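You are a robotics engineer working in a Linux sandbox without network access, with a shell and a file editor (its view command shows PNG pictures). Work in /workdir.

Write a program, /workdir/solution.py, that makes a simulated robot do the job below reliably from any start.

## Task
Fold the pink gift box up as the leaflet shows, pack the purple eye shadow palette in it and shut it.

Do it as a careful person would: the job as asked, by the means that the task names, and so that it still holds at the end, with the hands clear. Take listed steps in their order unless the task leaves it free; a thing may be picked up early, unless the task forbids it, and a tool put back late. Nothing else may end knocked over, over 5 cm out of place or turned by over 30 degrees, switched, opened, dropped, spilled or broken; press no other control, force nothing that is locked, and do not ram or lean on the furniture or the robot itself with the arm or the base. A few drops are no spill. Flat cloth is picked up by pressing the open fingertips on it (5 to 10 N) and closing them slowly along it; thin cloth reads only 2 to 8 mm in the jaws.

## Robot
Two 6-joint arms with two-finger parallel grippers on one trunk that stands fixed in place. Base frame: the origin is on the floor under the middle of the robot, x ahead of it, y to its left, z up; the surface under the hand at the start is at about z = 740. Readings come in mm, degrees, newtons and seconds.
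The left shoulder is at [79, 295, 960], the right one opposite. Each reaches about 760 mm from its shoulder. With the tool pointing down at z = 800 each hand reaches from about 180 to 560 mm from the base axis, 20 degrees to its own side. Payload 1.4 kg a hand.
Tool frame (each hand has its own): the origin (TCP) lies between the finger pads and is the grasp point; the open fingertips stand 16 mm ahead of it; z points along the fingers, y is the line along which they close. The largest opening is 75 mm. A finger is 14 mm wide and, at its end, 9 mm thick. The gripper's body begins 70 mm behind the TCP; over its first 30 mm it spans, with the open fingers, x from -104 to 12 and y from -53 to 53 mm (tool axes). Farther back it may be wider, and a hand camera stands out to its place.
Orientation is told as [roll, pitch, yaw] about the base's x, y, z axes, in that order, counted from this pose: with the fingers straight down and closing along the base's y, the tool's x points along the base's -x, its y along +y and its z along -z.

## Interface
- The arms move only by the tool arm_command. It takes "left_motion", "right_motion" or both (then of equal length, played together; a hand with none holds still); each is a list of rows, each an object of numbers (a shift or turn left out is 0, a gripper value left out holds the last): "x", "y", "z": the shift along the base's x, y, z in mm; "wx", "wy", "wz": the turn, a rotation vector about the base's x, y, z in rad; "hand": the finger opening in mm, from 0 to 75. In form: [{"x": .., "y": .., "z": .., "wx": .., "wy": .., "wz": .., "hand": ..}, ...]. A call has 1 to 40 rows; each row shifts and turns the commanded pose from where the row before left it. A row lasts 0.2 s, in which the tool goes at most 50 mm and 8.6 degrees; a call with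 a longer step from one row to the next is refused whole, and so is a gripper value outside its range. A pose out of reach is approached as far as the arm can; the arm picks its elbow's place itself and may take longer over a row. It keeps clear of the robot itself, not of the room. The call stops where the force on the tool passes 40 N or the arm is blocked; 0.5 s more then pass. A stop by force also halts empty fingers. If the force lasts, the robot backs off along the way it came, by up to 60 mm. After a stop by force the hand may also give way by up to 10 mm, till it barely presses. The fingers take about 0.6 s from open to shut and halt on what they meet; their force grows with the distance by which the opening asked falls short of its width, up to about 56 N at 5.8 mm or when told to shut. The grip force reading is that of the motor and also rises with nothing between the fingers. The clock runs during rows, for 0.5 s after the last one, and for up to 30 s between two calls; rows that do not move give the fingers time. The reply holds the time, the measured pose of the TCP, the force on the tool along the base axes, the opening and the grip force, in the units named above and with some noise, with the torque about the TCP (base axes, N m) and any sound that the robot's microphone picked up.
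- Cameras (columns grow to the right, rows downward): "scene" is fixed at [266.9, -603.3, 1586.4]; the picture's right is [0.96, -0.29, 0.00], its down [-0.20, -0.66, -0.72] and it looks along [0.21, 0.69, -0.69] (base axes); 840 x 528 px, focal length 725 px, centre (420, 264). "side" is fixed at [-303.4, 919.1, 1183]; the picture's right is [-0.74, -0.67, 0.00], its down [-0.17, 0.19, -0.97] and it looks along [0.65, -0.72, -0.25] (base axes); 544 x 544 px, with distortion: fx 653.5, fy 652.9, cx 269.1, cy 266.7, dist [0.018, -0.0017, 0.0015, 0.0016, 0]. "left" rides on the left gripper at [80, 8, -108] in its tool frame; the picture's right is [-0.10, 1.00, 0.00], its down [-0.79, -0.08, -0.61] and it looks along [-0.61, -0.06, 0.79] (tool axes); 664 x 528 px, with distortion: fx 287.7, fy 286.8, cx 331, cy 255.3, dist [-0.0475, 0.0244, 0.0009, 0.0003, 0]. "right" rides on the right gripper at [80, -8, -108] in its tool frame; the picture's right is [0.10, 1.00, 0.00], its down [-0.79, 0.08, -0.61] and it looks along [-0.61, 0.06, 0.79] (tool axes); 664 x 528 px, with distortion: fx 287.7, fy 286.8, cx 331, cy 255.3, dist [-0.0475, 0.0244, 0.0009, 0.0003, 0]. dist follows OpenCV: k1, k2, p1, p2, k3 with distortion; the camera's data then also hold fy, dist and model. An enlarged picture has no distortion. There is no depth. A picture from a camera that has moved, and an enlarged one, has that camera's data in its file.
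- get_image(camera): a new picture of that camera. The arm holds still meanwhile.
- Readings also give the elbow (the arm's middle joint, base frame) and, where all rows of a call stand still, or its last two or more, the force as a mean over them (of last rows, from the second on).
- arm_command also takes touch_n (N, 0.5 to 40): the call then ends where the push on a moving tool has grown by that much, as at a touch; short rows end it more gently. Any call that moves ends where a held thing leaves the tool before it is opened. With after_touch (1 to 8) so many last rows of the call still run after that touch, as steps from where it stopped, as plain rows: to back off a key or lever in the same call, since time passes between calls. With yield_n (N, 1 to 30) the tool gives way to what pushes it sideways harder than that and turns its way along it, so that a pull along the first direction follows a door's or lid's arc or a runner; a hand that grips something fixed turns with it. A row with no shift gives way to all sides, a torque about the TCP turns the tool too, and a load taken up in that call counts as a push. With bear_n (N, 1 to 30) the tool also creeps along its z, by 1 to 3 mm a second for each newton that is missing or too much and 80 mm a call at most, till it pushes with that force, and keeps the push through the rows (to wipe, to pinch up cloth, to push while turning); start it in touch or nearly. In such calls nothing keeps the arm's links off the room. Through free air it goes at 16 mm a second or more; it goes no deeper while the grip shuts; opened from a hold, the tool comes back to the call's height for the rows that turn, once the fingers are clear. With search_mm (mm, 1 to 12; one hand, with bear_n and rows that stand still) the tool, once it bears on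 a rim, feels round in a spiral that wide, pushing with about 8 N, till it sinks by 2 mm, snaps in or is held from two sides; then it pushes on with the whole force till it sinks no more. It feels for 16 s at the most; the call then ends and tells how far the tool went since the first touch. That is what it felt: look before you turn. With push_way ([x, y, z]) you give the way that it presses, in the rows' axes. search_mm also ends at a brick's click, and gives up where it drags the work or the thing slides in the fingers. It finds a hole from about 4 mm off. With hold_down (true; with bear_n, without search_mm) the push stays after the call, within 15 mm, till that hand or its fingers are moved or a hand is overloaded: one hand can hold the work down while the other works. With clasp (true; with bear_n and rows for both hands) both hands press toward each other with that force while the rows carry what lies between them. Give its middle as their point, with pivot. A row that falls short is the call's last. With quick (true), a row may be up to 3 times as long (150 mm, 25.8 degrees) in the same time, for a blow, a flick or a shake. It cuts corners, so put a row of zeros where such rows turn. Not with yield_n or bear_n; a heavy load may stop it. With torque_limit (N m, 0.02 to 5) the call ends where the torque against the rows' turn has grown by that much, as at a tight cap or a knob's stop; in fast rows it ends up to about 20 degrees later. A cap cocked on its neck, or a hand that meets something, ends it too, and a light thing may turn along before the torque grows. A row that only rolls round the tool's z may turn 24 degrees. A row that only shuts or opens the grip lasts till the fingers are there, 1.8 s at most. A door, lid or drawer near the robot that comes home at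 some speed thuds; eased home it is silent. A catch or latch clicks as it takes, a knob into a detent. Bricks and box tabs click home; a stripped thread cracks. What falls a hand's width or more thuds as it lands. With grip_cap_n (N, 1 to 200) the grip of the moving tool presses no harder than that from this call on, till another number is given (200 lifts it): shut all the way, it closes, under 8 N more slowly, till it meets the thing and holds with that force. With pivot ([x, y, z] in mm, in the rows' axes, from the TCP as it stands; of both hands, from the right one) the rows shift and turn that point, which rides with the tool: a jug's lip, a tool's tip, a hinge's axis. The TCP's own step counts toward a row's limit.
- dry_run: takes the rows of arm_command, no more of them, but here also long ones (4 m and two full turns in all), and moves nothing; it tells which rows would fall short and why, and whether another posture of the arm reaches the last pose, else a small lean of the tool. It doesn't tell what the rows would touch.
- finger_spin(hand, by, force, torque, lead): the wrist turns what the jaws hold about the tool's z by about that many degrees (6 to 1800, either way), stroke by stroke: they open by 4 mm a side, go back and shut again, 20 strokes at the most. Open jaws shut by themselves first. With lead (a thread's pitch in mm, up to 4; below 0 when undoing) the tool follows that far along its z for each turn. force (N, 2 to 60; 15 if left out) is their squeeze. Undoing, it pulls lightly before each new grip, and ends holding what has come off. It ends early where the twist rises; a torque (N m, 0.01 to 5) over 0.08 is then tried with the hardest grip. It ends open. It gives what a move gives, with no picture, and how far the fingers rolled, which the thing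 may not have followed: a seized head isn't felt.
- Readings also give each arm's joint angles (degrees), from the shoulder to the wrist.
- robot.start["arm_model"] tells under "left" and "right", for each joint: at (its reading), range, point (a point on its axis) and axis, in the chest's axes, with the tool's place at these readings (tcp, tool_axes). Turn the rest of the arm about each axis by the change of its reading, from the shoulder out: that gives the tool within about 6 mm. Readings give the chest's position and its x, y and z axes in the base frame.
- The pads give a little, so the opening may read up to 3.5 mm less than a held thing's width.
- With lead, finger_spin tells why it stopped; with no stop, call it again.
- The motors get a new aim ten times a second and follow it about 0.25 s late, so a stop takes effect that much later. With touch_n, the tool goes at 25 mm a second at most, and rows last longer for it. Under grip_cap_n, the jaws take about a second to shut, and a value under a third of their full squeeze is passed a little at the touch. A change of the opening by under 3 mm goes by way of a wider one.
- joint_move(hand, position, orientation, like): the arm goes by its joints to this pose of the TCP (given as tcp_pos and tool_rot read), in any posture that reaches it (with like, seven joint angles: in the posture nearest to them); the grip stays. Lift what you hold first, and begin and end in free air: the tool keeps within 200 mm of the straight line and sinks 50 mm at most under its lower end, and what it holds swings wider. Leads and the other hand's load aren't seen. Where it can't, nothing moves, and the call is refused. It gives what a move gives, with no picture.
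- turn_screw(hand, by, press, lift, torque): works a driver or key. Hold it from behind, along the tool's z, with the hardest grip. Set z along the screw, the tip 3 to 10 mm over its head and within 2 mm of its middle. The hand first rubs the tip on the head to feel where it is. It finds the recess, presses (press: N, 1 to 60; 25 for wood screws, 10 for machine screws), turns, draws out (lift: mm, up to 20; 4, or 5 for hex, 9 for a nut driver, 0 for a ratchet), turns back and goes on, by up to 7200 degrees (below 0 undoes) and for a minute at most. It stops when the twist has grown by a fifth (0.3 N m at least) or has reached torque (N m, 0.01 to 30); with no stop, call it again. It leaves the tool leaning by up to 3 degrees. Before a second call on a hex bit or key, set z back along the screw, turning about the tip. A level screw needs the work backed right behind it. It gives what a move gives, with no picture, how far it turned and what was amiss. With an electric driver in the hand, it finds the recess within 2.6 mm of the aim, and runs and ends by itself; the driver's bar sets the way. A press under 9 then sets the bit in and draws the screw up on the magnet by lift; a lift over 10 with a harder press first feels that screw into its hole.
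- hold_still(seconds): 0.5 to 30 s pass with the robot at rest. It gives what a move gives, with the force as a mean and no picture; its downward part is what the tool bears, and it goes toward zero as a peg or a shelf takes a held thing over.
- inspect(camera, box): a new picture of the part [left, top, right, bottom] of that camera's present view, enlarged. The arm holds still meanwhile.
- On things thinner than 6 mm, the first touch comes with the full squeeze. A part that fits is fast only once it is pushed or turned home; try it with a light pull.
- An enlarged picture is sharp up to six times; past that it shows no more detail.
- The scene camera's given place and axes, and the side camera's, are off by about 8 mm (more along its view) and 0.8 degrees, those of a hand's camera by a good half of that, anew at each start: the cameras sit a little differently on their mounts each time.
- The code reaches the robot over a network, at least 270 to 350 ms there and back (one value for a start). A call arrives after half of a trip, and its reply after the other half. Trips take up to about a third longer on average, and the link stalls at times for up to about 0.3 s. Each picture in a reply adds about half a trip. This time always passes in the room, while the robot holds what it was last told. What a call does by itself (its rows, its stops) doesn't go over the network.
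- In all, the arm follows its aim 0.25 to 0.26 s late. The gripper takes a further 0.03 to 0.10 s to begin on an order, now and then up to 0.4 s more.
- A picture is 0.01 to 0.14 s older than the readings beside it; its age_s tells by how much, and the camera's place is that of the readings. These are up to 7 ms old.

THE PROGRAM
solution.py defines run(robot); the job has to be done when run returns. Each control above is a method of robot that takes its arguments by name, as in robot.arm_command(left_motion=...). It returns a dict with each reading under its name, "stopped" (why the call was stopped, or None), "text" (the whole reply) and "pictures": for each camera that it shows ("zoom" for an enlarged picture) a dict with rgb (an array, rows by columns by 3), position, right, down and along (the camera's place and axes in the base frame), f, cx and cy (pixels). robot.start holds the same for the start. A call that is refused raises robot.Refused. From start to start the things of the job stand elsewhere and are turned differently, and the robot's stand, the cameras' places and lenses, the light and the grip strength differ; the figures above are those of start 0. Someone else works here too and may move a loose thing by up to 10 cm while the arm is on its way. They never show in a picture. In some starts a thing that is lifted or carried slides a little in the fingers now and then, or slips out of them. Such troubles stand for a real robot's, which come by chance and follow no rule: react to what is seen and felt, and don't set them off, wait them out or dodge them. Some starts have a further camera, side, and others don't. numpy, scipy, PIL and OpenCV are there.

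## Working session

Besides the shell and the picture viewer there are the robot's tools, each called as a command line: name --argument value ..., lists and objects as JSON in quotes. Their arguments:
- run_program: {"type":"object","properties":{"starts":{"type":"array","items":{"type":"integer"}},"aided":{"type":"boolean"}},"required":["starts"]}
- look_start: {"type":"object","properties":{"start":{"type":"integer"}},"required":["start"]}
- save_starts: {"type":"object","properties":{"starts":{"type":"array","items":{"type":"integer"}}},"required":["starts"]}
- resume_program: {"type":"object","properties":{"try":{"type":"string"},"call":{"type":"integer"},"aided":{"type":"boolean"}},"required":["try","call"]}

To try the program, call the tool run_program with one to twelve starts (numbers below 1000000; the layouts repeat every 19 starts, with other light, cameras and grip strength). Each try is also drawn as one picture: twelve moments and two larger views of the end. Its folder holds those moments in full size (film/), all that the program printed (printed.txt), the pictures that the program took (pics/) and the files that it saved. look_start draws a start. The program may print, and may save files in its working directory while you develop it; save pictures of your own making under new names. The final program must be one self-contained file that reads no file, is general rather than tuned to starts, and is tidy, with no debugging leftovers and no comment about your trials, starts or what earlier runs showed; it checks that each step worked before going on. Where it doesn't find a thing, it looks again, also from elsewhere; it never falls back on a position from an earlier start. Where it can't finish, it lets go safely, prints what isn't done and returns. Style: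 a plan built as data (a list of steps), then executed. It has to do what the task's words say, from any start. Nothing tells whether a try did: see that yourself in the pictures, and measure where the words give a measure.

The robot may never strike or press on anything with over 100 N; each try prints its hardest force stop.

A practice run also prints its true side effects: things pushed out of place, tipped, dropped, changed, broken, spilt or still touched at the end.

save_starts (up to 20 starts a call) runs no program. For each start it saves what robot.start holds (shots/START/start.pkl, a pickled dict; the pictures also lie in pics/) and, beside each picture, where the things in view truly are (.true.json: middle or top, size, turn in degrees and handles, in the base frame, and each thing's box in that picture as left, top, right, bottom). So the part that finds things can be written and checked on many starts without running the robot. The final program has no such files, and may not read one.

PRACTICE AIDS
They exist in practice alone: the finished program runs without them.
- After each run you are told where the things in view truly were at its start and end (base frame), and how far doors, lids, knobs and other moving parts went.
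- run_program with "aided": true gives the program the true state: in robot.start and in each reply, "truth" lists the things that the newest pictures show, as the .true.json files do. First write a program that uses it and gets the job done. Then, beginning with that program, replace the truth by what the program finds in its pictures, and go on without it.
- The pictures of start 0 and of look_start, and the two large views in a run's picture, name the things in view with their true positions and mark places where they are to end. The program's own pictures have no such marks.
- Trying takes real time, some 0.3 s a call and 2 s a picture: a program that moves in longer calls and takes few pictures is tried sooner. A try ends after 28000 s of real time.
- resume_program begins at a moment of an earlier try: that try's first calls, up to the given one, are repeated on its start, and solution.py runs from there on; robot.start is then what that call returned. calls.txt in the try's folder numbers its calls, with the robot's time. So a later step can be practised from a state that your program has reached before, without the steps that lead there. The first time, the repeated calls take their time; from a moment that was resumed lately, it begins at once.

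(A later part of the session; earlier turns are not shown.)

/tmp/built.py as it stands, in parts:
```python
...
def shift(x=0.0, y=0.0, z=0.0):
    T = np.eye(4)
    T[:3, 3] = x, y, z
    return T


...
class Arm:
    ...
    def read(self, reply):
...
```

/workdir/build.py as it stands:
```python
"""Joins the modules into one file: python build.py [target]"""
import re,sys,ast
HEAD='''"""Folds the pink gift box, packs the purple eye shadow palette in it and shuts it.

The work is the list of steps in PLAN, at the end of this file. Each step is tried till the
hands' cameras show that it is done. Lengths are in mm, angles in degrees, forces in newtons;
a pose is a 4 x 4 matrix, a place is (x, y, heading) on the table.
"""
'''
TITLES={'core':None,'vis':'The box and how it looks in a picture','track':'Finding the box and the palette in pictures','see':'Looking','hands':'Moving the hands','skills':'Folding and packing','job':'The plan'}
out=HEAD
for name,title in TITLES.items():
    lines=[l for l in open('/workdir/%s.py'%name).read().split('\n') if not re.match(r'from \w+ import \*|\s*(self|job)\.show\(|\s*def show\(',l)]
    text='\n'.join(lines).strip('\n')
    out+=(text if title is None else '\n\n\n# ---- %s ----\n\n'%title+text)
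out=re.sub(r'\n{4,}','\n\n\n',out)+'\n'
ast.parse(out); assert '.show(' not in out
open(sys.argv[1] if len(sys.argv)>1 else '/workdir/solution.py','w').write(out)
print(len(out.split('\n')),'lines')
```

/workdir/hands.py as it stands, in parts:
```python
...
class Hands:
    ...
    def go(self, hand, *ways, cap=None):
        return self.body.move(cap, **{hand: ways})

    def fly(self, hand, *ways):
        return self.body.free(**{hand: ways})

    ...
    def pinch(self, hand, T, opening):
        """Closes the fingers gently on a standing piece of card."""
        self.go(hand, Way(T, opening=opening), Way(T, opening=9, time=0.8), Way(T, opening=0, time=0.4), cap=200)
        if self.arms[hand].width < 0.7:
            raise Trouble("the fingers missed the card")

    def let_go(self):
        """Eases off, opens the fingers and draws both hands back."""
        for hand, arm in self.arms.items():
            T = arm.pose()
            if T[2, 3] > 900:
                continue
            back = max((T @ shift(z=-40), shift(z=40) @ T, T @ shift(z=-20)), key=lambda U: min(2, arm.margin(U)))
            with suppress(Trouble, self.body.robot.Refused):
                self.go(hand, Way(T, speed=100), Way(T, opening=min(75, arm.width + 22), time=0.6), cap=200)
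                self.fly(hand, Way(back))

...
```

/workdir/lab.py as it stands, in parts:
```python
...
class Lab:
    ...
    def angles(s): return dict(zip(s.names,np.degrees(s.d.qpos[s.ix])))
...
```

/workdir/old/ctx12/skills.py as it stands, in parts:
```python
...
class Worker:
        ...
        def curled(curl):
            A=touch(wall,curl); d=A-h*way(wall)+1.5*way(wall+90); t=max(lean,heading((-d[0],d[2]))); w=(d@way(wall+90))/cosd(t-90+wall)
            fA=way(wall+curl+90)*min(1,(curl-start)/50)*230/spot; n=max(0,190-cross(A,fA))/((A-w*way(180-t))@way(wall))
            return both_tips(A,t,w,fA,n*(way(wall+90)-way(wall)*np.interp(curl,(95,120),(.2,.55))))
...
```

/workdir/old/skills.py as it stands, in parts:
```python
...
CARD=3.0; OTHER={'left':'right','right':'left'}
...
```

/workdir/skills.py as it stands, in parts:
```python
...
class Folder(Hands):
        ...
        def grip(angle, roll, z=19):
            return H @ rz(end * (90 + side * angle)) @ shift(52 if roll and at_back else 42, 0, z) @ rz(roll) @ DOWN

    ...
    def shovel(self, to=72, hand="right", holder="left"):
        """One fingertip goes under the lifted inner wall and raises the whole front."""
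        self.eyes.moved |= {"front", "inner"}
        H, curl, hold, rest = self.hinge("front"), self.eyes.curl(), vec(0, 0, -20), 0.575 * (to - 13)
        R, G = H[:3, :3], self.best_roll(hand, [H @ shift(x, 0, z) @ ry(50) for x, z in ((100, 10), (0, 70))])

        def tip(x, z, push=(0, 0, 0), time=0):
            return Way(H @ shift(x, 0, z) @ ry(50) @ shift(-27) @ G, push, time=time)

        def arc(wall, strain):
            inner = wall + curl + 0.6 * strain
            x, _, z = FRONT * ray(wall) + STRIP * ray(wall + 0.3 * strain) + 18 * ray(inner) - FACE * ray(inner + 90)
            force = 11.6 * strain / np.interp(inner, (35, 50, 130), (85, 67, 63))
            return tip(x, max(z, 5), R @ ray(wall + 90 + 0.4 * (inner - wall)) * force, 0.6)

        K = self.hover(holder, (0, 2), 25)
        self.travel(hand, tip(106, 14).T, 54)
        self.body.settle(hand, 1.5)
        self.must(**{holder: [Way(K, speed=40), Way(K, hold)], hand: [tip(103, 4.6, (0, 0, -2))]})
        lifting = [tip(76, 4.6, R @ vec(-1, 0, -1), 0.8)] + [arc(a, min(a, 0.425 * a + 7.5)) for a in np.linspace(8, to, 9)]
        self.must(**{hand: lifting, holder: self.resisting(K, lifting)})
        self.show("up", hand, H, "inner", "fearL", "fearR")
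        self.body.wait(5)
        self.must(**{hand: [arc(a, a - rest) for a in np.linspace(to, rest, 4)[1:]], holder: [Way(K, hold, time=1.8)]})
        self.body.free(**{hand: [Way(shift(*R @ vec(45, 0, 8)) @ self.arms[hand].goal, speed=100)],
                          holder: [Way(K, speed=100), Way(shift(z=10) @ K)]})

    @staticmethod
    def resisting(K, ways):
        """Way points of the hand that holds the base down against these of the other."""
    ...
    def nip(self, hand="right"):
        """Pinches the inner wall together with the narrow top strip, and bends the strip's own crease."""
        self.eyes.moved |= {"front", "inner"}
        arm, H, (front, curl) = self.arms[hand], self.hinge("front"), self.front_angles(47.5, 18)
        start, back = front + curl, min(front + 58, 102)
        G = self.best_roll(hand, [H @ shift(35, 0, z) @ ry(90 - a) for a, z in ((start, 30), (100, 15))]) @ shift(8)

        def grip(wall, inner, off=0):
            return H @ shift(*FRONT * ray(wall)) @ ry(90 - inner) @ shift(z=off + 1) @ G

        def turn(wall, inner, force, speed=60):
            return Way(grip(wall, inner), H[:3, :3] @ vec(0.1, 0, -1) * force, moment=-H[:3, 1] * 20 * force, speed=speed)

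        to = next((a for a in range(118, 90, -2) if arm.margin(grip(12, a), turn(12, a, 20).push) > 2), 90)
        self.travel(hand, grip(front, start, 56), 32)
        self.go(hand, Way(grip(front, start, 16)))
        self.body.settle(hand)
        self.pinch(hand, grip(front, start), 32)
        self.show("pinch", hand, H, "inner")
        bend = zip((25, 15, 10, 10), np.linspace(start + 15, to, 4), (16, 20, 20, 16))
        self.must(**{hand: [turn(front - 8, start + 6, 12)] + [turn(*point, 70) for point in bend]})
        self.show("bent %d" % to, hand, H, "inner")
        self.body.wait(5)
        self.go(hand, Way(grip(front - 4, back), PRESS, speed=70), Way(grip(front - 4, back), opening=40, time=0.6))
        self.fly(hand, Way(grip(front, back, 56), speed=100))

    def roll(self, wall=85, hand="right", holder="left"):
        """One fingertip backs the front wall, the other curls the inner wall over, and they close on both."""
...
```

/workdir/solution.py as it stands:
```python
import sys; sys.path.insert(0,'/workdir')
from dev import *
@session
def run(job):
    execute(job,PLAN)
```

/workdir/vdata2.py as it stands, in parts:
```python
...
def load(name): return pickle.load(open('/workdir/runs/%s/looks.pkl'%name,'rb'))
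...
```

```bash
cd /workdir && export OMP_NUM_THREADS=1 && for d in runs/046_start* runs/047_start* runs/050_start*; do echo -n "${d: -2} "; grep "PAL\|BLANK\|step slide\|step put\|step pack\| palette \|park\|grip" $d/say.txt | sed 's/^ *//; s/ err .*//; s/PAL .* true/P/; s/^[0-9]* step \(....\).*/\U\1/; s/^[0-9]* grip.* w \([0-9.]*\).*/g\1/; s/^[0-9]* palette/h/; s/^[0-9]* park.*//; s/BLANK/B/; s/\.//g; s/  */ /g' | tr '\n' ' ' | cut -c1-420; echo; done; sed -n '/step put/,/step fold/p' runs/050_start60/say.txt | cut -c1-200
```

```text
19 SLID SLID PUT   g534 PACK g534 

20 SLID SLID PUT   g531 PACK g533 

22 SLID PACK g533 

24 SLID PUT   g01 PUT   g534 PACK g531 

25 SLID PUT   g533 

26 SLID PUT   g532 PACK g534 

27 SLID SLID PUT   g531 PACK g532 

34 SLID PUT   g531 PACK g534 

38 B [501 191 115] SLID B [419 170 120] SLID B [399 170 120] P [478 -54 96] PUT   h [-3 2 -15] g532 P [525 -74 59] P [525 -74 59] PACK h [3 5 0] g531 P [374 46 -5] 

39 B [468 83 -5] SLID B [392 95 5] SLID B [364 99 5] P [ 617 -96 -170] PUT   h None 90 TROUBLE the palette is not where it was P [ 617 -96 -170] PUT   h None 100 TROUBLE the palette is not where it was P [ 617 -96 -170] PUT   h None 110 TROUBLE the palette is not where it was P [ 617 -96 -170] PUT   h None 120 TROUBLE the palette is not where it was P [ 617 -96 -170] PUT   h None 130 TROUBLE the palette is not where it 

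40 B [506 53 -30] SLID B [388 85 -15] SLID B [348 97 -15] P [ 371 -147 -78] PUT   h [ 0 -1 -05] g530 P [ 403 -172 179] P [ 403 -172 179] PACK h [ 2 -4 -2] g532 P [378 39 175] 

42 B [506 -3 30] SLID B [406 81 30] SLID B [378 105 30] P [ 425 -172 121] P [ 425 -172 121] PACK h [-4 -2 -1] g529 P [ 415 -170 138] PACK h [-2 -7 2] h [-2 2 05] g532 P [385 42 -3] 

44 B [324 187 0] SLID B [340 119 -5] P [232 -71 172] PUT   h [-1 -5 1] g534 P [ 504 -143 80] P [ 504 -143 80] PACK h [-3 -5 0] g533 P [372 47 -4] 

47 B [428 132 -80] SLID B [331 128 -85] P [446 -59 33] PUT   h [ 1 -1 1] g532 P [526 -85 60] P [526 -85 60] PACK h [-1 -1 0] g531 P [365 51 -1] 

50 B [527 144 75] SLID B [423 132 75] SLID B [407 132 75] P [540 -72 -16] P [540 -72 -16] PACK h [-1 -6 0] g532 P [523 -48 -9] PACK h [-1 -5 -4] g534 P [364 47 -5] 

54 B [ 390 209 -130] SLID B [ 338 189 -130] P [ 445 -47 -144] PUT   h [ 0 -2 -25] g536 P [ 514 -86 -123] P [ 514 -86 -123] PACK h [-1 0 0] g530 P [362 45 180] 

58 B [464 95 0] SLID B [388 95 5] SLID B [360 99 5] P [ 616 -96 -170] PUT   h [-5 -5 -1] h [ 3 -4 -2] g535 P [548 -90 -81] P [548 -90 -81] PACK h [ 1 -7 -1] h [ 2 -2 0] g532 P [378 39 -2] 

60 B [270 133 -30] SLID B [310 115 -35] P [ 327 -179 144] PUT   h [-1 -6 1] P [ 327 -178 144] PUT   h [-4 -3 15] g534 P [ 330 -181 0] P [ 330 -181 0] PACK h [ 2 -4 0] g533 P [380 47 -3] 

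62 B [369 50 40] SLID B [377 94 40] P [ 224 -193 173] PUT   h [-1 -4 2] g533 P [ 334 -192 -178] P [ 334 -192 -178] PACK h [ 1 -5 15] g537 P [379 47 178] 

64 B [379 188 -95] SLID B [ 324 164 -100] P [349 -30 167] PUT   h [ 0 -3 05] g534 P [ 545 -46 -119] P [ 545 -46 -119] PACK h [1 4 2] g533 P [374 40 176] 

65 B [ 479 227 -115] SLID B [ 351 191 -115] SLID B [ 323 171 -115] P [ 582 -23 -180] PUT   h [-46 -48 -7] h [-17 -21 -1] h [4 0 0] g531 P [527 -86 -80] 

67 B [511 154 160] SLID B [399 181 155] SLID B [375 189 155] P [ 609 -158 -30] PUT   h [-5 -6 -2] h [ 2 -2 1] g530 P [ 567 -162 -60] P [ 567 -162 -60] PACK h [-5 -6 15] h [ 1 6 -05] g532 P [378 43 175] 

68 B [521 57 65] SLID B [418 137 70] P [ 513 -121 -179] P [ 513 -121 -179] PACK h [ 3 -3 0] g532 P [375 46 176] 

70 B [403 170 -55] SLID B [323 134 -55] P [435 -26 172] PUT   h [ 4 -6 -4] h [ 1 -1 05] g529 P [ 518 -95 -100] P [ 518 -95 -100] PACK h [-1 1 2] g532 P [372 42 177] 

71 B [ 422 77 -130] SLID B [ 334 165 -130] P [ 333 -138 162] PUT   h [59 -8 05] h [ 3 -2 -05] g532 P [ 511 -119 -119] P [ 511 -119 -119] PACK h [1 3 1] g530 P [ 377 49 -179] 

72 B [412 188 80] SLID B [397 148 85] P [254 -55 149] PUT   h [ 0 -9 2] h [-1 -1 -05] g532 P [536 -81 99] P [536 -81 99] PACK h [-5 -9 -2] h [ 2 -1 -05] g531 P [374 38 175] 

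74 B [490 197 -70] SLID B [351 145 -65] SLID B [323 125 -65] P [ 396 -131 -149] PUT   h [8 1 1] h [ 0 -2 -05] g530 P [ 447 -170 179] P [ 447 -170 179] PACK h [ 1 -3 -25] g534 P [374 46 174] 

75 B [446 75 110] SLID B [368 144 100] P [ 429 -236 -69] P [ 429 -236 -69] PACK h [-1 2 1] g533 P [374 51 180] 

75 step put the palette aside
75 park [ 330. -180.    0.] 35.204787617521106
79 palette [-1. -6.  1.]
   NOTE 84 ['stopped in row 4 (right hand): the force on the tool passed its limit at 40 N (the readings are from after the stop); the commande']
84 TROUBLE a move was stopped
   FIT 89 t=181 q 1.00 [319. 106. -35.] err [ 0.3 -0.4 -0.1] 
   PAL [ 330. -175.  143.] true [ 327. -178.  144.]
90 step put the palette aside
90 park [ 330. -180.    0.] 35.204787617521106
94 palette [-4.  -3.   1.5]
   96 grip [-0.  2.  2.] tilt 0 F [ 0. -0.  1.] w 53.4 g 21 
   101 down [-1. -1.  1.] tilt -0 F [0. 0. 1.] w 53.4 g 21 
   FIT 106 t=219 q 0.99 [319. 106. -35.] err [ 0.6 -0.3 -0. ] 
   PAL [ 332. -178.    0.] true [ 330. -181.    0.]
107 step fold the first side up
```

```bash
cd /workdir && python - <<'E'
import pickle
for n,a,b in(('047_start42',470,480),('047_start50',481,489)):
    log=pickle.load(open('/workdir/runs/%s/log.pkl'%n,'rb'))
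    for c in range(a,b):
        m,r,t=log[c]; print(c,m,r.get('clock'),r.get('right_tcp_pos'),r.get('right_tool_rot'),r.get('right_grip_width'),r.get('right_grasp_force'),r.get('heard'),r.get('stopped'))
E
sed -n 470,476p runs/047_start42/calls.txt | cut -c1-250
```

```text
470 get_image None None None None None None None
471 arm_command 1352.9 [429.3, -168.7, 788.5] [-0.5, -0.7, 120.7] 74.9 0.1 None None
472 arm_command 1353.9 [432.6, -168.3, 787.3] [-0.1, -0.5, 121.1] 74.9 0.0 None None
473 arm_command 1354.9 [429.1, -169.7, 785.0] [0.2, -0.6, 120.9] 74.9 0.0 None None
474 arm_command 1355.9 [433.8, -167.4, 789.3] [-0.4, -0.5, 120.9] 74.9 0.1 None None
475 arm_command 1360.0 [429.5, -168.9, 756.2] [-0.3, -0.4, 120.7] 52.9 25.9 None None
476 arm_command 1362.3 [427.3, -142.4, 817.2] [0.2, -0.7, 97.8] 22.2 0.0 None stopped in row 8 (right hand): the held thing left the tool; the commanded pose is now the measured one
477 arm_command 1364.3 [428.0, -142.2, 817.9] [0.1, -0.7, 98.0] 44.5 0.1 None None
478 arm_command 1365.9 [428.2, -142.6, 857.4] [0.1, -0.7, 98.0] 44.5 0.1 None None
479 arm_command 1368.6 [336.6, -264.4, 1027.1] [-0.1, -22.4, 77.3] 75.1 0.2 None None
481 get_image None None None None None None None
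482 arm_command 1452.1 [530.3, -66.5, 791.0] [-0.3, -19.3, -20.1] 75.3 0.1 None None
483 arm_command 1456.0 [530.3, -66.3, 759.5] [-0.2, -19.3, -20.2] 53.2 23.1 None None
484 arm_command 1458.5 [416.3, 24.1, 818.9] [0.2, -19.3, -11.7] 29.5 0.0 None stopped in row 8 (right hand): the held thing left the tool; the commanded pose is now the measured one
485 arm_command 1460.6 [416.3, 22.8, 818.0] [-0.1, -19.4, -11.5] 50.8 0.3 None None
486 arm_command 1462.2 [401.8, 24.3, 856.3] [0.0, -19.2, -11.4] 50.8 0.1 None None
487 arm_command 1467.4 [318.0, -262.5, 1023.3] [3.8, -21.1, 73.0] 74.8 0.1 None None
488 inspect None None None None None None None
470 1351.3 s get_image
471 1352.9 s arm_command
472 1353.9 s arm_command
473 1354.9 s arm_command
474 1355.9 s arm_command
475 1360.0 s arm_command
476 1362.3 s arm_command
```

```bash
cd /workdir && export OMP_NUM_THREADS=1 && python - <<'E'
def sub(f,a,b,n=1):
    s=open(f).read(); assert s.count(a)>=1,(f,a); open(f,'w').write(s.replace(a,b) if n==0 else s.replace(a,b,n))
sub('hands.py','''        self.go(hand, Way(T, opening=opening), Way(T, opening=9, time=0.8), Way(T, opening=0, time=0.4), cap=200)
        if self.arms[hand].width < 0.7:
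''','''        self.go(hand, Way(T, opening=opening), Way(T, opening=9, time=0.8), Way(T, opening=0, time=0.4), cap=200)
        for _ in range(3):
            if self.arms[hand].width > CARD:
                self.go(hand, Way(T, opening=0, time=0.8))
        if self.arms[hand].width < 0.7:
''')
sub('hands.py','''        """Eases off, opens the fingers and draws both hands back."""''','''        """Opens the fingers, eases off and draws both hands back."""''')
sub('hands.py','''                self.go(hand, Way(T, speed=100), Way(T, opening=min(75, arm.width + 22), time=0.6), cap=200)
''','''                self.go(hand, Way(arm.goal, arm.push, opening=min(75, arm.width + 22), time=0.6), Way(T, speed=100), cap=200)
''')
sub('skills.py','(16, 20, 20, 16))','(16, 20, 20, 20))')
sub('skills.py','''        self.fly(hand, Way(grip(front, back, 56), speed=100))
''','''        self.fly(hand, Way(grip(front, back, 56), speed=100))
        self.eyes.angles.update(front=36, **curled(66))
''')
sub('skills.py','''                          holder: [Way(K, speed=100), Way(shift(z=10) @ K)]})

    @staticmethod''','''                          holder: [Way(K, speed=100), Way(shift(z=10) @ K)]})
        self.eyes.angles.update(front=48, **curled(curl + 4))

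    @staticmethod''')
E
python build.py && python -c "import solution"; cp solution.py /workdir/old/sol_v1.py
```

```text
1728 lines
```

run_program --starts '[101,102,103,104,105,106,107,108,109,110,111,112]'

```text
start 101: the program ran to its end; ended at 1463 s after 490 calls; force stops 2, the hardest at 40 N; side effects: none; picture: runs/051_start101/film.png
truly, at the start (base frame, mm): pink gift box middle [334.0, 159.0, 741.0], turned -1.0 degrees; purple eye shadow palette middle [238.0, -63.0, 749.0], turned -179.0 degrees; pink gift box inside top [334.0, 161.0, 743.0], turned -1.0 degrees; pink gift box inner wall middle [332.0, 32.0, 741.0], turned to 0.0 degrees (shut 90.0, open 0.0); pink gift box wall top middle [332.0, 56.0, 741.0], turned to -0.0 degrees (shut 90.0, open 0.0); pink gift box left front ear middle [235.0, 80.0, 741.0], turned to -0.0 degrees (shut 90.0, open 0.0); pink gift box front wall middle [333.0, 81.0, 741.0], turned to -0.0 degrees (shut 90.0, open 0.0); pink gift box left lid wing middle [248.0, 314.0, 741.0], turned to 0.0 degrees (shut 90.0, open 0.0); pink gift box left back ear middle [237.0, 238.0, 741.0], turned to 0.0 degrees (shut 90.0, open 0.0); pink gift box lid middle [335.0, 310.0, 741.0], turned to -0.0 degrees (shut 90.0, open 0.0); pink gift box back wall middle [335.0, 237.0, 741.0], turned to -0.0 degrees (shut 90.0, open 0.0); pink gift box lid flap middle [336.0, 379.0, 741.0], turned to 0.0 degrees (shut 90.0, open 0.0); pink gift box right front ear middle [431.0, 78.0, 741.0], turned to -0.0 degrees (shut 90.0, open 0.0); pink gift box left side middle [235.0, 160.0, 741.0], turned to -0.0 degrees (shut 90.0, open 0.0); pink gift box right lid wing middle [423.0, 312.0, 741.0], turned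 to 0.0 degrees (shut 90.0, open 0.0); pink gift box right back ear middle [432.0, 236.0, 741.0], turned to 0.0 degrees (shut 90.0, open 0.0)
truly, at the end (base frame, mm): pink gift box middle [383.0, 28.0, 741.0], turned -4.0 degrees; purple eye shadow palette middle [379.0, 26.0, 752.0], turned -3.0 degrees; pink gift box inside top [383.0, 30.0, 743.0], turned -4.0 degrees; folded lilac t-shirt middle [369.0, -384.0, 769.0], turned -89.0 degrees; folded lilac t-shirt middle [386.0, -379.0, 749.0], turned -91.0 degrees; pink gift box wall top middle [378.0, -26.0, 785.0], turned to 88.8 degrees (shut 90.0, open 0.0); pink gift box left back ear middle [334.0, 85.0, 763.0], turned to 89.3 degrees (shut 90.0, open 0.0); pink gift box back wall middle [387.0, 85.0, 763.0], turned to 87.0 degrees (shut 90.0, open 0.0); pink gift box front wall middle [378.0, -29.0, 763.0], turned to 89.3 degrees (shut 90.0, open 0.0); lilac t-shirt middle [448.0, 598.0, 788.0]; pink gift box left front ear middle [329.0, -22.0, 763.0], turned to 89.5 degrees (shut 90.0, open 0.0); pink gift box lid flap middle [379.0, -17.0, 769.0], turned to 87.0 degrees (shut 90.0, open 0.0); pink gift box inner wall middle [379.0, -22.0, 763.0], turned to 90.2 degrees (shut 90.0, open 0.0); white washing basket middle [425.0, 590.0, 785.0], turned 180.0 degrees; pink gift box right back ear middle [439.0, 77.0, 763.0], turned to 89.3 degrees (shut 90.0, open 0.0); pink gift box right front ear middle [428.0, -29.0, 763.0], turned to 89.5 degrees (shut 90.0, open 0.0)
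truly, parts that move: pink gift box inner wall turns from 90 (shut) to 0 (open) degrees: 0 at the start, 0 to 105.5 on the way, 90.2 at the end; pink gift box wall top turns from 90 (shut) to 0 (open) degrees: -0 at the start, -0.3 to 96 on the way, 88.8 at the end; pink gift box left front ear turns from 90 (shut) to 0 (open) degrees: -0 at the start, -8.6 to 134.7 on the way, 89.5 at the end; pink gift box front wall turns from 90 (shut) to 0 (open) degrees: -0 at the start, -0.9 to 91.5 on the way, 89.3 at the end; pink gift box left lid wing turns from 90 (shut) to 0 (open) degrees: 0 at the start, 0 to 157.5 on the way, 91.9 at the end; pink gift box left back ear turns from 90 (shut) to 0 (open) degrees: 0 at the start, -8.5 to 155.3 on the way, 89.3 at the end; pink gift box lid turns from 90 (shut) to 0 (open) degrees: -0 at the start, -0.2 to 92.7 on the way, 92.3 at the end; pink gift box back wall turns from 90 (shut) to 0 (open) degrees: -0 at the start, -2.1 to 90.6 on the way, 87 at the end
The box is folded, the palette is in it and the lid is shut.

start 102: the program ran to its end; ended at 1487 s after 525 calls; force stops 2, the hardest at 40 N; side effects: none; picture: runs/051_start102/film.png
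truly, at the start (base frame, mm): pink gift box middle [373.0, 186.0, 741.0], turned -96.0 degrees; purple eye shadow palette middle [352.0, -36.0, 749.0], turned 166.0 degrees; pink gift box inside top [374.0, 186.0, 743.0], turned -96.0 degrees; pink gift box right front ear middle [283.0, 97.0, 741.0], turned to -0.0 degrees (shut 90.0, open 0.0); pink gift box right side middle [362.0, 88.0, 741.0], turned to -0.0 degrees (shut 90.0, open 0.0); pink gift box front wall middle [295.0, 194.0, 741.0], turned to -0.0 degrees (shut 90.0, open 0.0); pink gift box left front ear middle [303.0, 292.0, 741.0], turned to -0.0 degrees (shut 90.0, open 0.0); pink gift box wall top middle [270.0, 197.0, 741.0], turned to -0.0 degrees (shut 90.0, open 0.0); pink gift box left side middle [383.0, 284.0, 741.0], turned to -0.0 degrees (shut 90.0, open 0.0); pink gift box inner wall middle [246.0, 199.0, 741.0], turned to 0.0 degrees (shut 90.0, open 0.0); pink gift box right back ear middle [440.0, 81.0, 741.0], turned to 0.0 degrees (shut 90.0, open 0.0); pink gift box back wall middle [450.0, 178.0, 741.0], turned to -0.0 degrees (shut 90.0, open 0.0); pink gift box left back ear middle [460.0, 276.0, 741.0], turned to 0.0 degrees (shut 90.0, open 0.0); folded lilac t-shirt middle [369.0, -284.0, 769.0], turned -89.0 degrees; pink gift box lid middle [523.0, 171.0, 741.0], turned to -0.0 degrees (shut 90.0, open 0.0); pink gift box left lid wing middle [535.0, 257.0, 741.0], turned to 0.0 degrees (shut 90.0, open 0.0)
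truly, at the end (base frame, mm): pink gift box middle [364.0, 23.0, 741.0], turned -3.0 degrees; purple eye shadow palette middle [355.0, 22.0, 752.0], turned 178.0 degrees; pink gift box inside top [364.0, 24.0, 743.0], turned -3.0 degrees; folded lilac t-shirt middle [369.0, -284.0, 769.0], turned -89.0 degrees; folded lilac t-shirt middle [386.0, -279.0, 749.0], turned -91.0 degrees; pink gift box wall top middle [361.0, -31.0, 785.0], turned to 90.5 degrees (shut 90.0, open 0.0); pink gift box back wall middle [366.0, 80.0, 763.0], turned to 87.2 degrees (shut 90.0, open 0.0); pink gift box left back ear middle [314.0, 78.0, 763.0], turned to 89.4 degrees (shut 90.0, open 0.0); pink gift box right back ear middle [418.0, 74.0, 763.0], turned to 89.4 degrees (shut 90.0, open 0.0); pink gift box front wall middle [361.0, -34.0, 763.0], turned to 89.3 degrees (shut 90.0, open 0.0); pink gift box left front ear middle [312.0, -28.0, 763.0], turned to 89.5 degrees (shut 90.0, open 0.0); pink gift box inner wall middle [361.0, -27.0, 763.0], turned to 88.5 degrees (shut 90.0, open 0.0); pink gift box lid flap middle [362.0, -23.0, 764.0], turned to 85.0 degrees (shut 90.0, open 0.0); pink gift box right front ear middle [411.0, -33.0, 763.0], turned to 89.5 degrees (shut 90.0, open 0.0); pink gift box lid middle [364.0, 30.0, 783.0], turned to 94.5 degrees (shut 90.0, open 0.0); pink gift box left lid wing middle [292.0, 31.0, 767.0], turned to 90.5 degrees (shut 90.0, open 0.0)
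truly, parts that move: pink gift box right front ear turns from 90 (shut) to 0 (open) degrees: -0 at the start, -6.3 to 132.6 on the way, 89.5 at the end; pink gift box right side turns from 90 (shut) to 0 (open) degrees: -0 at the start, -0 to 137.4 on the way, 89.5 at the end; pink gift box front wall turns from 90 (shut) to 0 (open) degrees: -0 at the start, -0.5 to 90.9 on the way, 89.3 at the end; pink gift box left front ear turns from 90 (shut) to 0 (open) degrees: -0 at the start, -5.3 to 133.3 on the way, 89.5 at the end; pink gift box wall top turns from 90 (shut) to 0 (open) degrees: -0 at the start, -0.3 to 102.8 on the way, 90.5 at the end; pink gift box left side turns from 90 (shut) to 0 (open) degrees: -0 at the start, -0 to 136.9 on the way, 89.5 at the end; pink gift box inner wall turns from 90 (shut) to 0 (open) degrees: 0 at the start, 0 to 107.8 on the way, 88.5 at the end; pink gift box right back ear turns from 90 (shut) to 0 (open) degrees: 0 at the start, -6.3 to 152.6 on the way, 89.4 at the end
The box is folded, the palette is in it and the lid is shut.

start 103: the program ran to its end; ended at 371 s after 202 calls; force stops 0; side effects: none; picture: runs/051_start103/film.png
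truly, at the start (base frame, mm): pink gift box middle [503.0, 232.0, 741.0], turned -117.0 degrees; purple eye shadow palette middle [589.0, -35.0, 749.0], turned 179.0 degrees; pink gift box inside top [505.0, 231.0, 743.0], turned -117.0 degrees; folded lilac t-shirt middle [519.0, -334.0, 769.0], turned -89.0 degrees; folded lilac t-shirt middle [536.0, -329.0, 749.0], turned -91.0 degrees; pink gift box right front ear middle [387.0, 180.0, 741.0], turned to -0.0 degrees (shut 90.0, open 0.0); pink gift box inner wall middle [389.0, 289.0, 741.0], turned to 0.0 degrees (shut 90.0, open 0.0); pink gift box wall top middle [411.0, 278.0, 741.0], turned to -0.0 degrees (shut 90.0, open 0.0); pink gift box front wall middle [433.0, 267.0, 741.0], turned to -0.0 degrees (shut 90.0, open 0.0); pink gift box right side middle [459.0, 144.0, 741.0], turned to -0.0 degrees (shut 90.0, open 0.0); pink gift box left front ear middle [475.0, 355.0, 741.0], turned to -0.0 degrees (shut 90.0, open 0.0); pink gift box left side middle [547.0, 319.0, 741.0], turned to -0.0 degrees (shut 90.0, open 0.0); pink gift box right back ear middle [528.0, 109.0, 741.0], turned to 0.0 degrees (shut 90.0, open 0.0); pink gift box back wall middle [573.0, 197.0, 741.0], turned to -0.0 degrees (shut 90.0, open 0.0); pink gift box left back ear middle [616.0, 284.0, 741.0], turned to 0.0 degrees (shut 90.0, open 0.0); pink gift box right lid wing middle [601.0, 84.0, 741.0], turned to 0.0 degrees (shut 90.0, open 0.0)
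truly, at the end (base frame, mm): pink gift box middle [341.0, 104.0, 742.0], turned -19.0 degrees; purple eye shadow palette middle [532.0, -97.0, 749.0], turned -82.0 degrees; pink gift box inside top [342.0, 106.0, 743.0], turned -19.0 degrees; pink gift box left lid wing middle [310.0, 278.0, 742.0], turned to 0.2 degrees (shut 90.0, open 0.0); pink gift box lid flap middle [414.0, 311.0, 741.0], turned to 0.0 degrees (shut 90.0, open 0.0); pink gift box left back ear middle [291.0, 204.0, 763.0], turned to -0.5 degrees (shut 90.0, open 0.0); pink gift box lid middle [391.0, 247.0, 741.0], turned to 0.1 degrees (shut 90.0, open 0.0); pink gift box back wall middle [367.0, 178.0, 742.0], turned to -0.1 degrees (shut 90.0, open 0.0); pink gift box right lid wing middle [475.0, 220.0, 742.0], turned to 0.2 degrees (shut 90.0, open 0.0); pink gift box left side middle [266.0, 130.0, 763.0], turned to 81.0 degrees (shut 90.0, open 0.0); folded lilac t-shirt middle [519.0, -334.0, 769.0], turned -89.0 degrees; pink gift box right back ear middle [459.0, 145.0, 742.0], turned to 0.3 degrees (shut 90.0, open 0.0); folded lilac t-shirt middle [536.0, -329.0, 749.0], turned -91.0 degrees; pink gift box right side middle [434.0, 71.0, 742.0], turned to 0.4 degrees (shut 90.0, open 0.0); pink gift box left front ear middle [239.0, 55.0, 763.0], turned to -0.4 degrees (shut 90.0, open 0.0); pink gift box inner wall middle [299.0, -17.0, 742.0], turned to -0.0 degrees (shut 90.0, open 0.0)
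truly, parts that move: pink gift box right front ear turns from 90 (shut) to 0 (open) degrees: -0 at the start, -0.1 to 0.3 on the way, 0.3 at the end; pink gift box inner wall turns from 90 (shut) to 0 (open) degrees: 0 at the start, 0 to 0 on the way, -0 at the end; pink gift box wall top turns from 90 (shut) to 0 (open) degrees: -0 at the start, -0 to -0 on the way, -0 at the end; pink gift box front wall turns from 90 (shut) to 0 (open) degrees: -0 at the start, -0.4 to 0.1 on the way, 0.1 at the end; pink gift box right side turns from 90 (shut) to 0 (open) degrees: -0 at the start, -0 to 0.4 on the way, 0.4 at the end; pink gift box left front ear turns from 90 (shut) to 0 (open) degrees: -0 at the start, -5.9 to -0 on the way, -0.4 at the end; pink gift box left side turns from 90 (shut) to 0 (open) degrees: -0 at the start, -0 to 137.2 on the way, 81 at the end; pink gift box right back ear turns from 90 (shut) to 0 (open) degrees: 0 at the start, 0 to 0.3 on the way, 0.3 at the end
fold the right side up: no hand can move the box
fold the right side up: no hand can move the box
fold the right side up: no hand can move the box
fold the right side up: no hand can move the box
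fold the right side up: no hand can move the box
fold the right side up: no hand can move the box
fold the right side up: no hand can move the box
fold the right side up: no hand can move the box
fold the right side up: no hand can move the box
Stopped, because it did not work in 0 tries. Not done: fold the right side up; turn the left front ear in; turn the right front ear in; turn the left back ear in; turn the right back ear in; lift the inner wall; raise the front wall; crease the top of the front wall; roll the front wall over the ears and click it home; crease the left wing; crease the right wing; crease the flap; raise the back wall; stand the back wall up; pack the palette; shut the lid.

start 104: the program ran to its end; ended at 1532 s after 528 calls; force stops 6, the hardest at 40 N; side effects: none; picture: runs/051_start104/film.png
truly, at the start (base frame, mm): pink gift box middle [454.0, 136.0, 741.0], turned -83.0 degrees; purple eye shadow palette middle [440.0, -57.0, 749.0], turned 33.0 degrees; pink gift box inside top [455.0, 136.0, 743.0], turned -83.0 degrees; pink gift box left front ear middle [362.0, 224.0, 741.0], turned to -0.0 degrees (shut 90.0, open 0.0); pink gift box inner wall middle [327.0, 121.0, 741.0], turned to 0.0 degrees (shut 90.0, open 0.0); pink gift box wall top middle [351.0, 124.0, 741.0], turned to -0.0 degrees (shut 90.0, open 0.0); pink gift box front wall middle [376.0, 127.0, 741.0], turned to -0.0 degrees (shut 90.0, open 0.0); pink gift box left side middle [442.0, 233.0, 741.0], turned to -0.0 degrees (shut 90.0, open 0.0); folded lilac t-shirt middle [469.0, -334.0, 769.0], turned -89.0 degrees; folded lilac t-shirt middle [486.0, -329.0, 749.0], turned -91.0 degrees; pink gift box left back ear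 middle [519.0, 242.0, 741.0], turned to 0.0 degrees (shut 90.0, open 0.0); pink gift box right front ear middle [385.0, 29.0, 741.0], turned to -0.0 degrees (shut 90.0, open 0.0); pink gift box back wall middle [531.0, 145.0, 741.0], turned to -0.0 degrees (shut 90.0, open 0.0); pink gift box right side middle [465.0, 38.0, 741.0], turned to -0.0 degrees (shut 90.0, open 0.0); pink gift box left lid wing middle [596.0, 241.0, 741.0], turned to 0.0 degrees (shut 90.0, open 0.0); pink gift box right back ear middle [542.0, 48.0, 741.0], turned to 0.0 degrees (shut 90.0, open 0.0)
truly, at the end (base frame, mm): pink gift box middle [361.0, 23.0, 741.0], turned -3.0 degrees; purple eye shadow palette middle [355.0, 24.0, 752.0], turned -3.0 degrees; pink gift box inside top [361.0, 25.0, 743.0], turned -3.0 degrees; folded lilac t-shirt middle [469.0, -334.0, 769.0], turned -89.0 degrees; folded lilac t-shirt middle [486.0, -329.0, 749.0], turned -91.0 degrees; pink gift box wall top middle [358.0, -30.0, 785.0], turned to 90.3 degrees (shut 90.0, open 0.0); pink gift box front wall middle [358.0, -33.0, 763.0], turned to 89.3 degrees (shut 90.0, open 0.0); pink gift box back wall middle [364.0, 81.0, 763.0], turned to 87.0 degrees (shut 90.0, open 0.0); pink gift box left back ear middle [311.0, 79.0, 763.0], turned to 89.3 degrees (shut 90.0, open 0.0); pink gift box left front ear middle [309.0, -28.0, 763.0], turned to 89.5 degrees (shut 90.0, open 0.0); pink gift box lid flap middle [359.0, -22.0, 769.0], turned to 87.0 degrees (shut 90.0, open 0.0); pink gift box inner wall middle [358.0, -26.0, 763.0], turned to 88.8 degrees (shut 90.0, open 0.0); pink gift box right front ear middle [408.0, -32.0, 763.0], turned to 89.5 degrees (shut 90.0, open 0.0); pink gift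 box right back ear middle [416.0, 74.0, 763.0], turned to 89.3 degrees (shut 90.0, open 0.0); pink gift box lid middle [361.0, 31.0, 785.0], turned to 92.3 degrees (shut 90.0, open 0.0); pink gift box left lid wing middle [290.0, 31.0, 770.0], turned to 93.8 degrees (shut 90.0, open 0.0)
truly, parts that move: pink gift box left front ear turns from 90 (shut) to 0 (open) degrees: -0 at the start, -8.2 to 134.4 on the way, 89.5 at the end; pink gift box inner wall turns from 90 (shut) to 0 (open) degrees: 0 at the start, 0 to 105.1 on the way, 88.8 at the end; pink gift box wall top turns from 90 (shut) to 0 (open) degrees: -0 at the start, -0.3 to 97.3 on the way, 90.3 at the end; pink gift box front wall turns from 90 (shut) to 0 (open) degrees: -0 at the start, -1.1 to 89.7 on the way, 89.3 at the end; pink gift box left side turns from 90 (shut) to 0 (open) degrees: -0 at the start, -0 to 138.3 on the way, 89.1 at the end; pink gift box left back ear turns from 90 (shut) to 0 (open) degrees: 0 at the start, -8.1 to 154.7 on the way, 89.3 at the end; pink gift box right front ear turns from 90 (shut) to 0 (open) degrees: -0 at the start, -6.7 to 132.1 on the way, 89.5 at the end; pink gift box back wall turns from 90 (shut) to 0 (open) degrees: -0 at the start, -1.1 to 90.6 on the way, 87 at the end
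crease the left wing: a move was stopped
The box is folded, the palette is in it and the lid is shut.

start 105: the program ran to its end; ended at 1536 s after 532 calls; force stops 2, the hardest at 40 N; side effects: none; picture: runs/051_start105/film.png
truly, at the start (base frame, mm): pink gift box middle [517.0, 168.0, 741.0], turned 160.0 degrees; purple eye shadow palette middle [614.0, -155.0, 749.0], turned -30.0 degrees; pink gift box inside top [517.0, 166.0, 743.0], turned 160.0 degrees; folded lilac t-shirt middle [519.0, -434.0, 769.0], turned -89.0 degrees; folded lilac t-shirt middle [536.0, -429.0, 749.0], turned -91.0 degrees; pink gift box right front ear middle [452.0, 276.0, 741.0], turned to -0.0 degrees (shut 90.0, open 0.0); white washing basket middle [575.0, 540.0, 785.0], turned -180.0 degrees; lilac t-shirt middle [597.0, 548.0, 788.0]; pink gift box right side middle [425.0, 201.0, 741.0], turned to -0.0 degrees (shut 90.0, open 0.0)
truly, at the end (base frame, mm): pink gift box middle [372.0, 43.0, 741.0], turned -6.0 degrees; purple eye shadow palette middle [370.0, 45.0, 752.0], turned 172.0 degrees; pink gift box inside top [373.0, 45.0, 743.0], turned -6.0 degrees; pink gift box left back ear middle [326.0, 102.0, 763.0], turned to 89.4 degrees (shut 90.0, open 0.0); pink gift box back wall middle [379.0, 101.0, 763.0], turned to 87.2 degrees (shut 90.0, open 0.0); pink gift box wall top middle [367.0, -10.0, 785.0], turned to 90.6 degrees (shut 90.0, open 0.0); pink gift box right back ear middle [430.0, 91.0, 763.0], turned to 89.3 degrees (shut 90.0, open 0.0); folded lilac t-shirt middle [519.0, -434.0, 769.0], turned -89.0 degrees; pink gift box lid middle [373.0, 50.0, 783.0], turned to 94.5 degrees (shut 90.0, open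 0.0); pink gift box front wall middle [366.0, -13.0, 763.0], turned to 89.3 degrees (shut 90.0, open 0.0); pink gift box left front ear middle [317.0, -5.0, 763.0], turned to 89.5 degrees (shut 90.0, open 0.0); pink gift box inner wall middle [367.0, -6.0, 763.0], turned to 88.5 degrees (shut 90.0, open 0.0); pink gift box left lid wing middle [303.0, 56.0, 767.0], turned to 94.5 degrees (shut 90.0, open 0.0); pink gift box right front ear middle [416.0, -15.0, 763.0], turned to 89.5 degrees (shut 90.0, open 0.0); pink gift box lid flap middle [367.0, -2.0, 764.0], turned to 85.0 degrees (shut 90.0, open 0.0); pink gift box left side middle [296.0, 52.0, 763.0], turned to 89.5 degrees (shut 90.0, open 0.0)
truly, parts that move: pink gift box right front ear turns from 90 (shut) to 0 (open) degrees: -0 at the start, -10.2 to 133.2 on the way, 89.5 at the end; pink gift box right side turns from 90 (shut) to 0 (open) degrees: -0 at the start, -0 to 140.3 on the way, 89.5 at the end; pink gift box right back ear turns from 90 (shut) to 0 (open) degrees: 0 at the start, -10.2 to 151.5 on the way, 89.3 at the end; pink gift box wall top turns from 90 (shut) to 0 (open) degrees: -0 at the start, -0.2 to 97.8 on the way, 90.6 at the end; pink gift box front wall turns from 90 (shut) to 0 (open) degrees: -0 at the start, -0.4 to 91.2 on the way, 89.3 at the end; pink gift box inner wall turns from 90 (shut) to 0 (open) degrees: 0 at the start, 0 to 108 on the way, 88.5 at the end; pink gift box back wall turns from 90 (shut) to 0 (open) degrees: -0 at the start, -1.7 to 90.6 on the way, 87.2 at the end; pink gift box right lid wing turns from 90 (shut) to 0 (open) degrees: 0 at the start, -0.1 to 156.9 on the way, 92.7 at the end
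crease the left wing: the fingers missed the edge
crease the right wing: the fingers missed the edge
The box is folded, the palette is in it and the lid is shut.

start 106: the program ran to its end; ended at 1497 s after 508 calls; force stops 2, the hardest at 40 N; side effects: none; picture: runs/051_start106/film.png
truly, at the start (base frame, mm): pink gift box middle [536.0, 79.0, 741.0], turned 73.0 degrees; purple eye shadow palette middle [511.0, -124.0, 749.0], turned -180.0 degrees; pink gift box inside top [535.0, 80.0, 743.0], turned 73.0 degrees; pink gift box lid flap middle [327.0, 145.0, 741.0], turned to 0.0 degrees (shut 90.0, open 0.0); pink gift box right lid wing middle [416.0, 209.0, 741.0], turned to 0.0 degrees (shut 90.0, open 0.0); pink gift box lid middle [392.0, 124.0, 741.0], turned to -0.0 degrees (shut 90.0, open 0.0); pink gift box back wall middle [462.0, 103.0, 741.0], turned to -0.0 degrees (shut 90.0, open 0.0); pink gift box right back ear middle [492.0, 196.0, 741.0], turned to 0.0 degrees (shut 90.0, open 0.0); pink gift box left lid wing middle [364.0, 42.0, 741.0], turned to 0.0 degrees (shut 90.0, open 0.0); pink gift box left back ear middle [433.0, 9.0, 741.0], turned to 0.0 degrees (shut 90.0, open 0.0); folded lilac t-shirt middle [469.0, -384.0, 769.0], turned -89.0 degrees; pink gift box right side middle [566.0, 173.0, 741.0], turned to -0.0 degrees (shut 90.0, open 0.0); folded lilac t-shirt middle [486.0, -379.0, 749.0], turned -91.0 degrees; pink gift box left side middle [507.0, -14.0, 741.0], turned to -0.0 degrees (shut 90.0, open 0.0); pink gift box front wall middle [611.0, 56.0, 741.0], turned to -0.0 degrees (shut 90.0, open 0.0); pink gift box right front ear middle [642.0, 149.0, 741.0], turned to -0.0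 degrees (shut 90.0, open 0.0)
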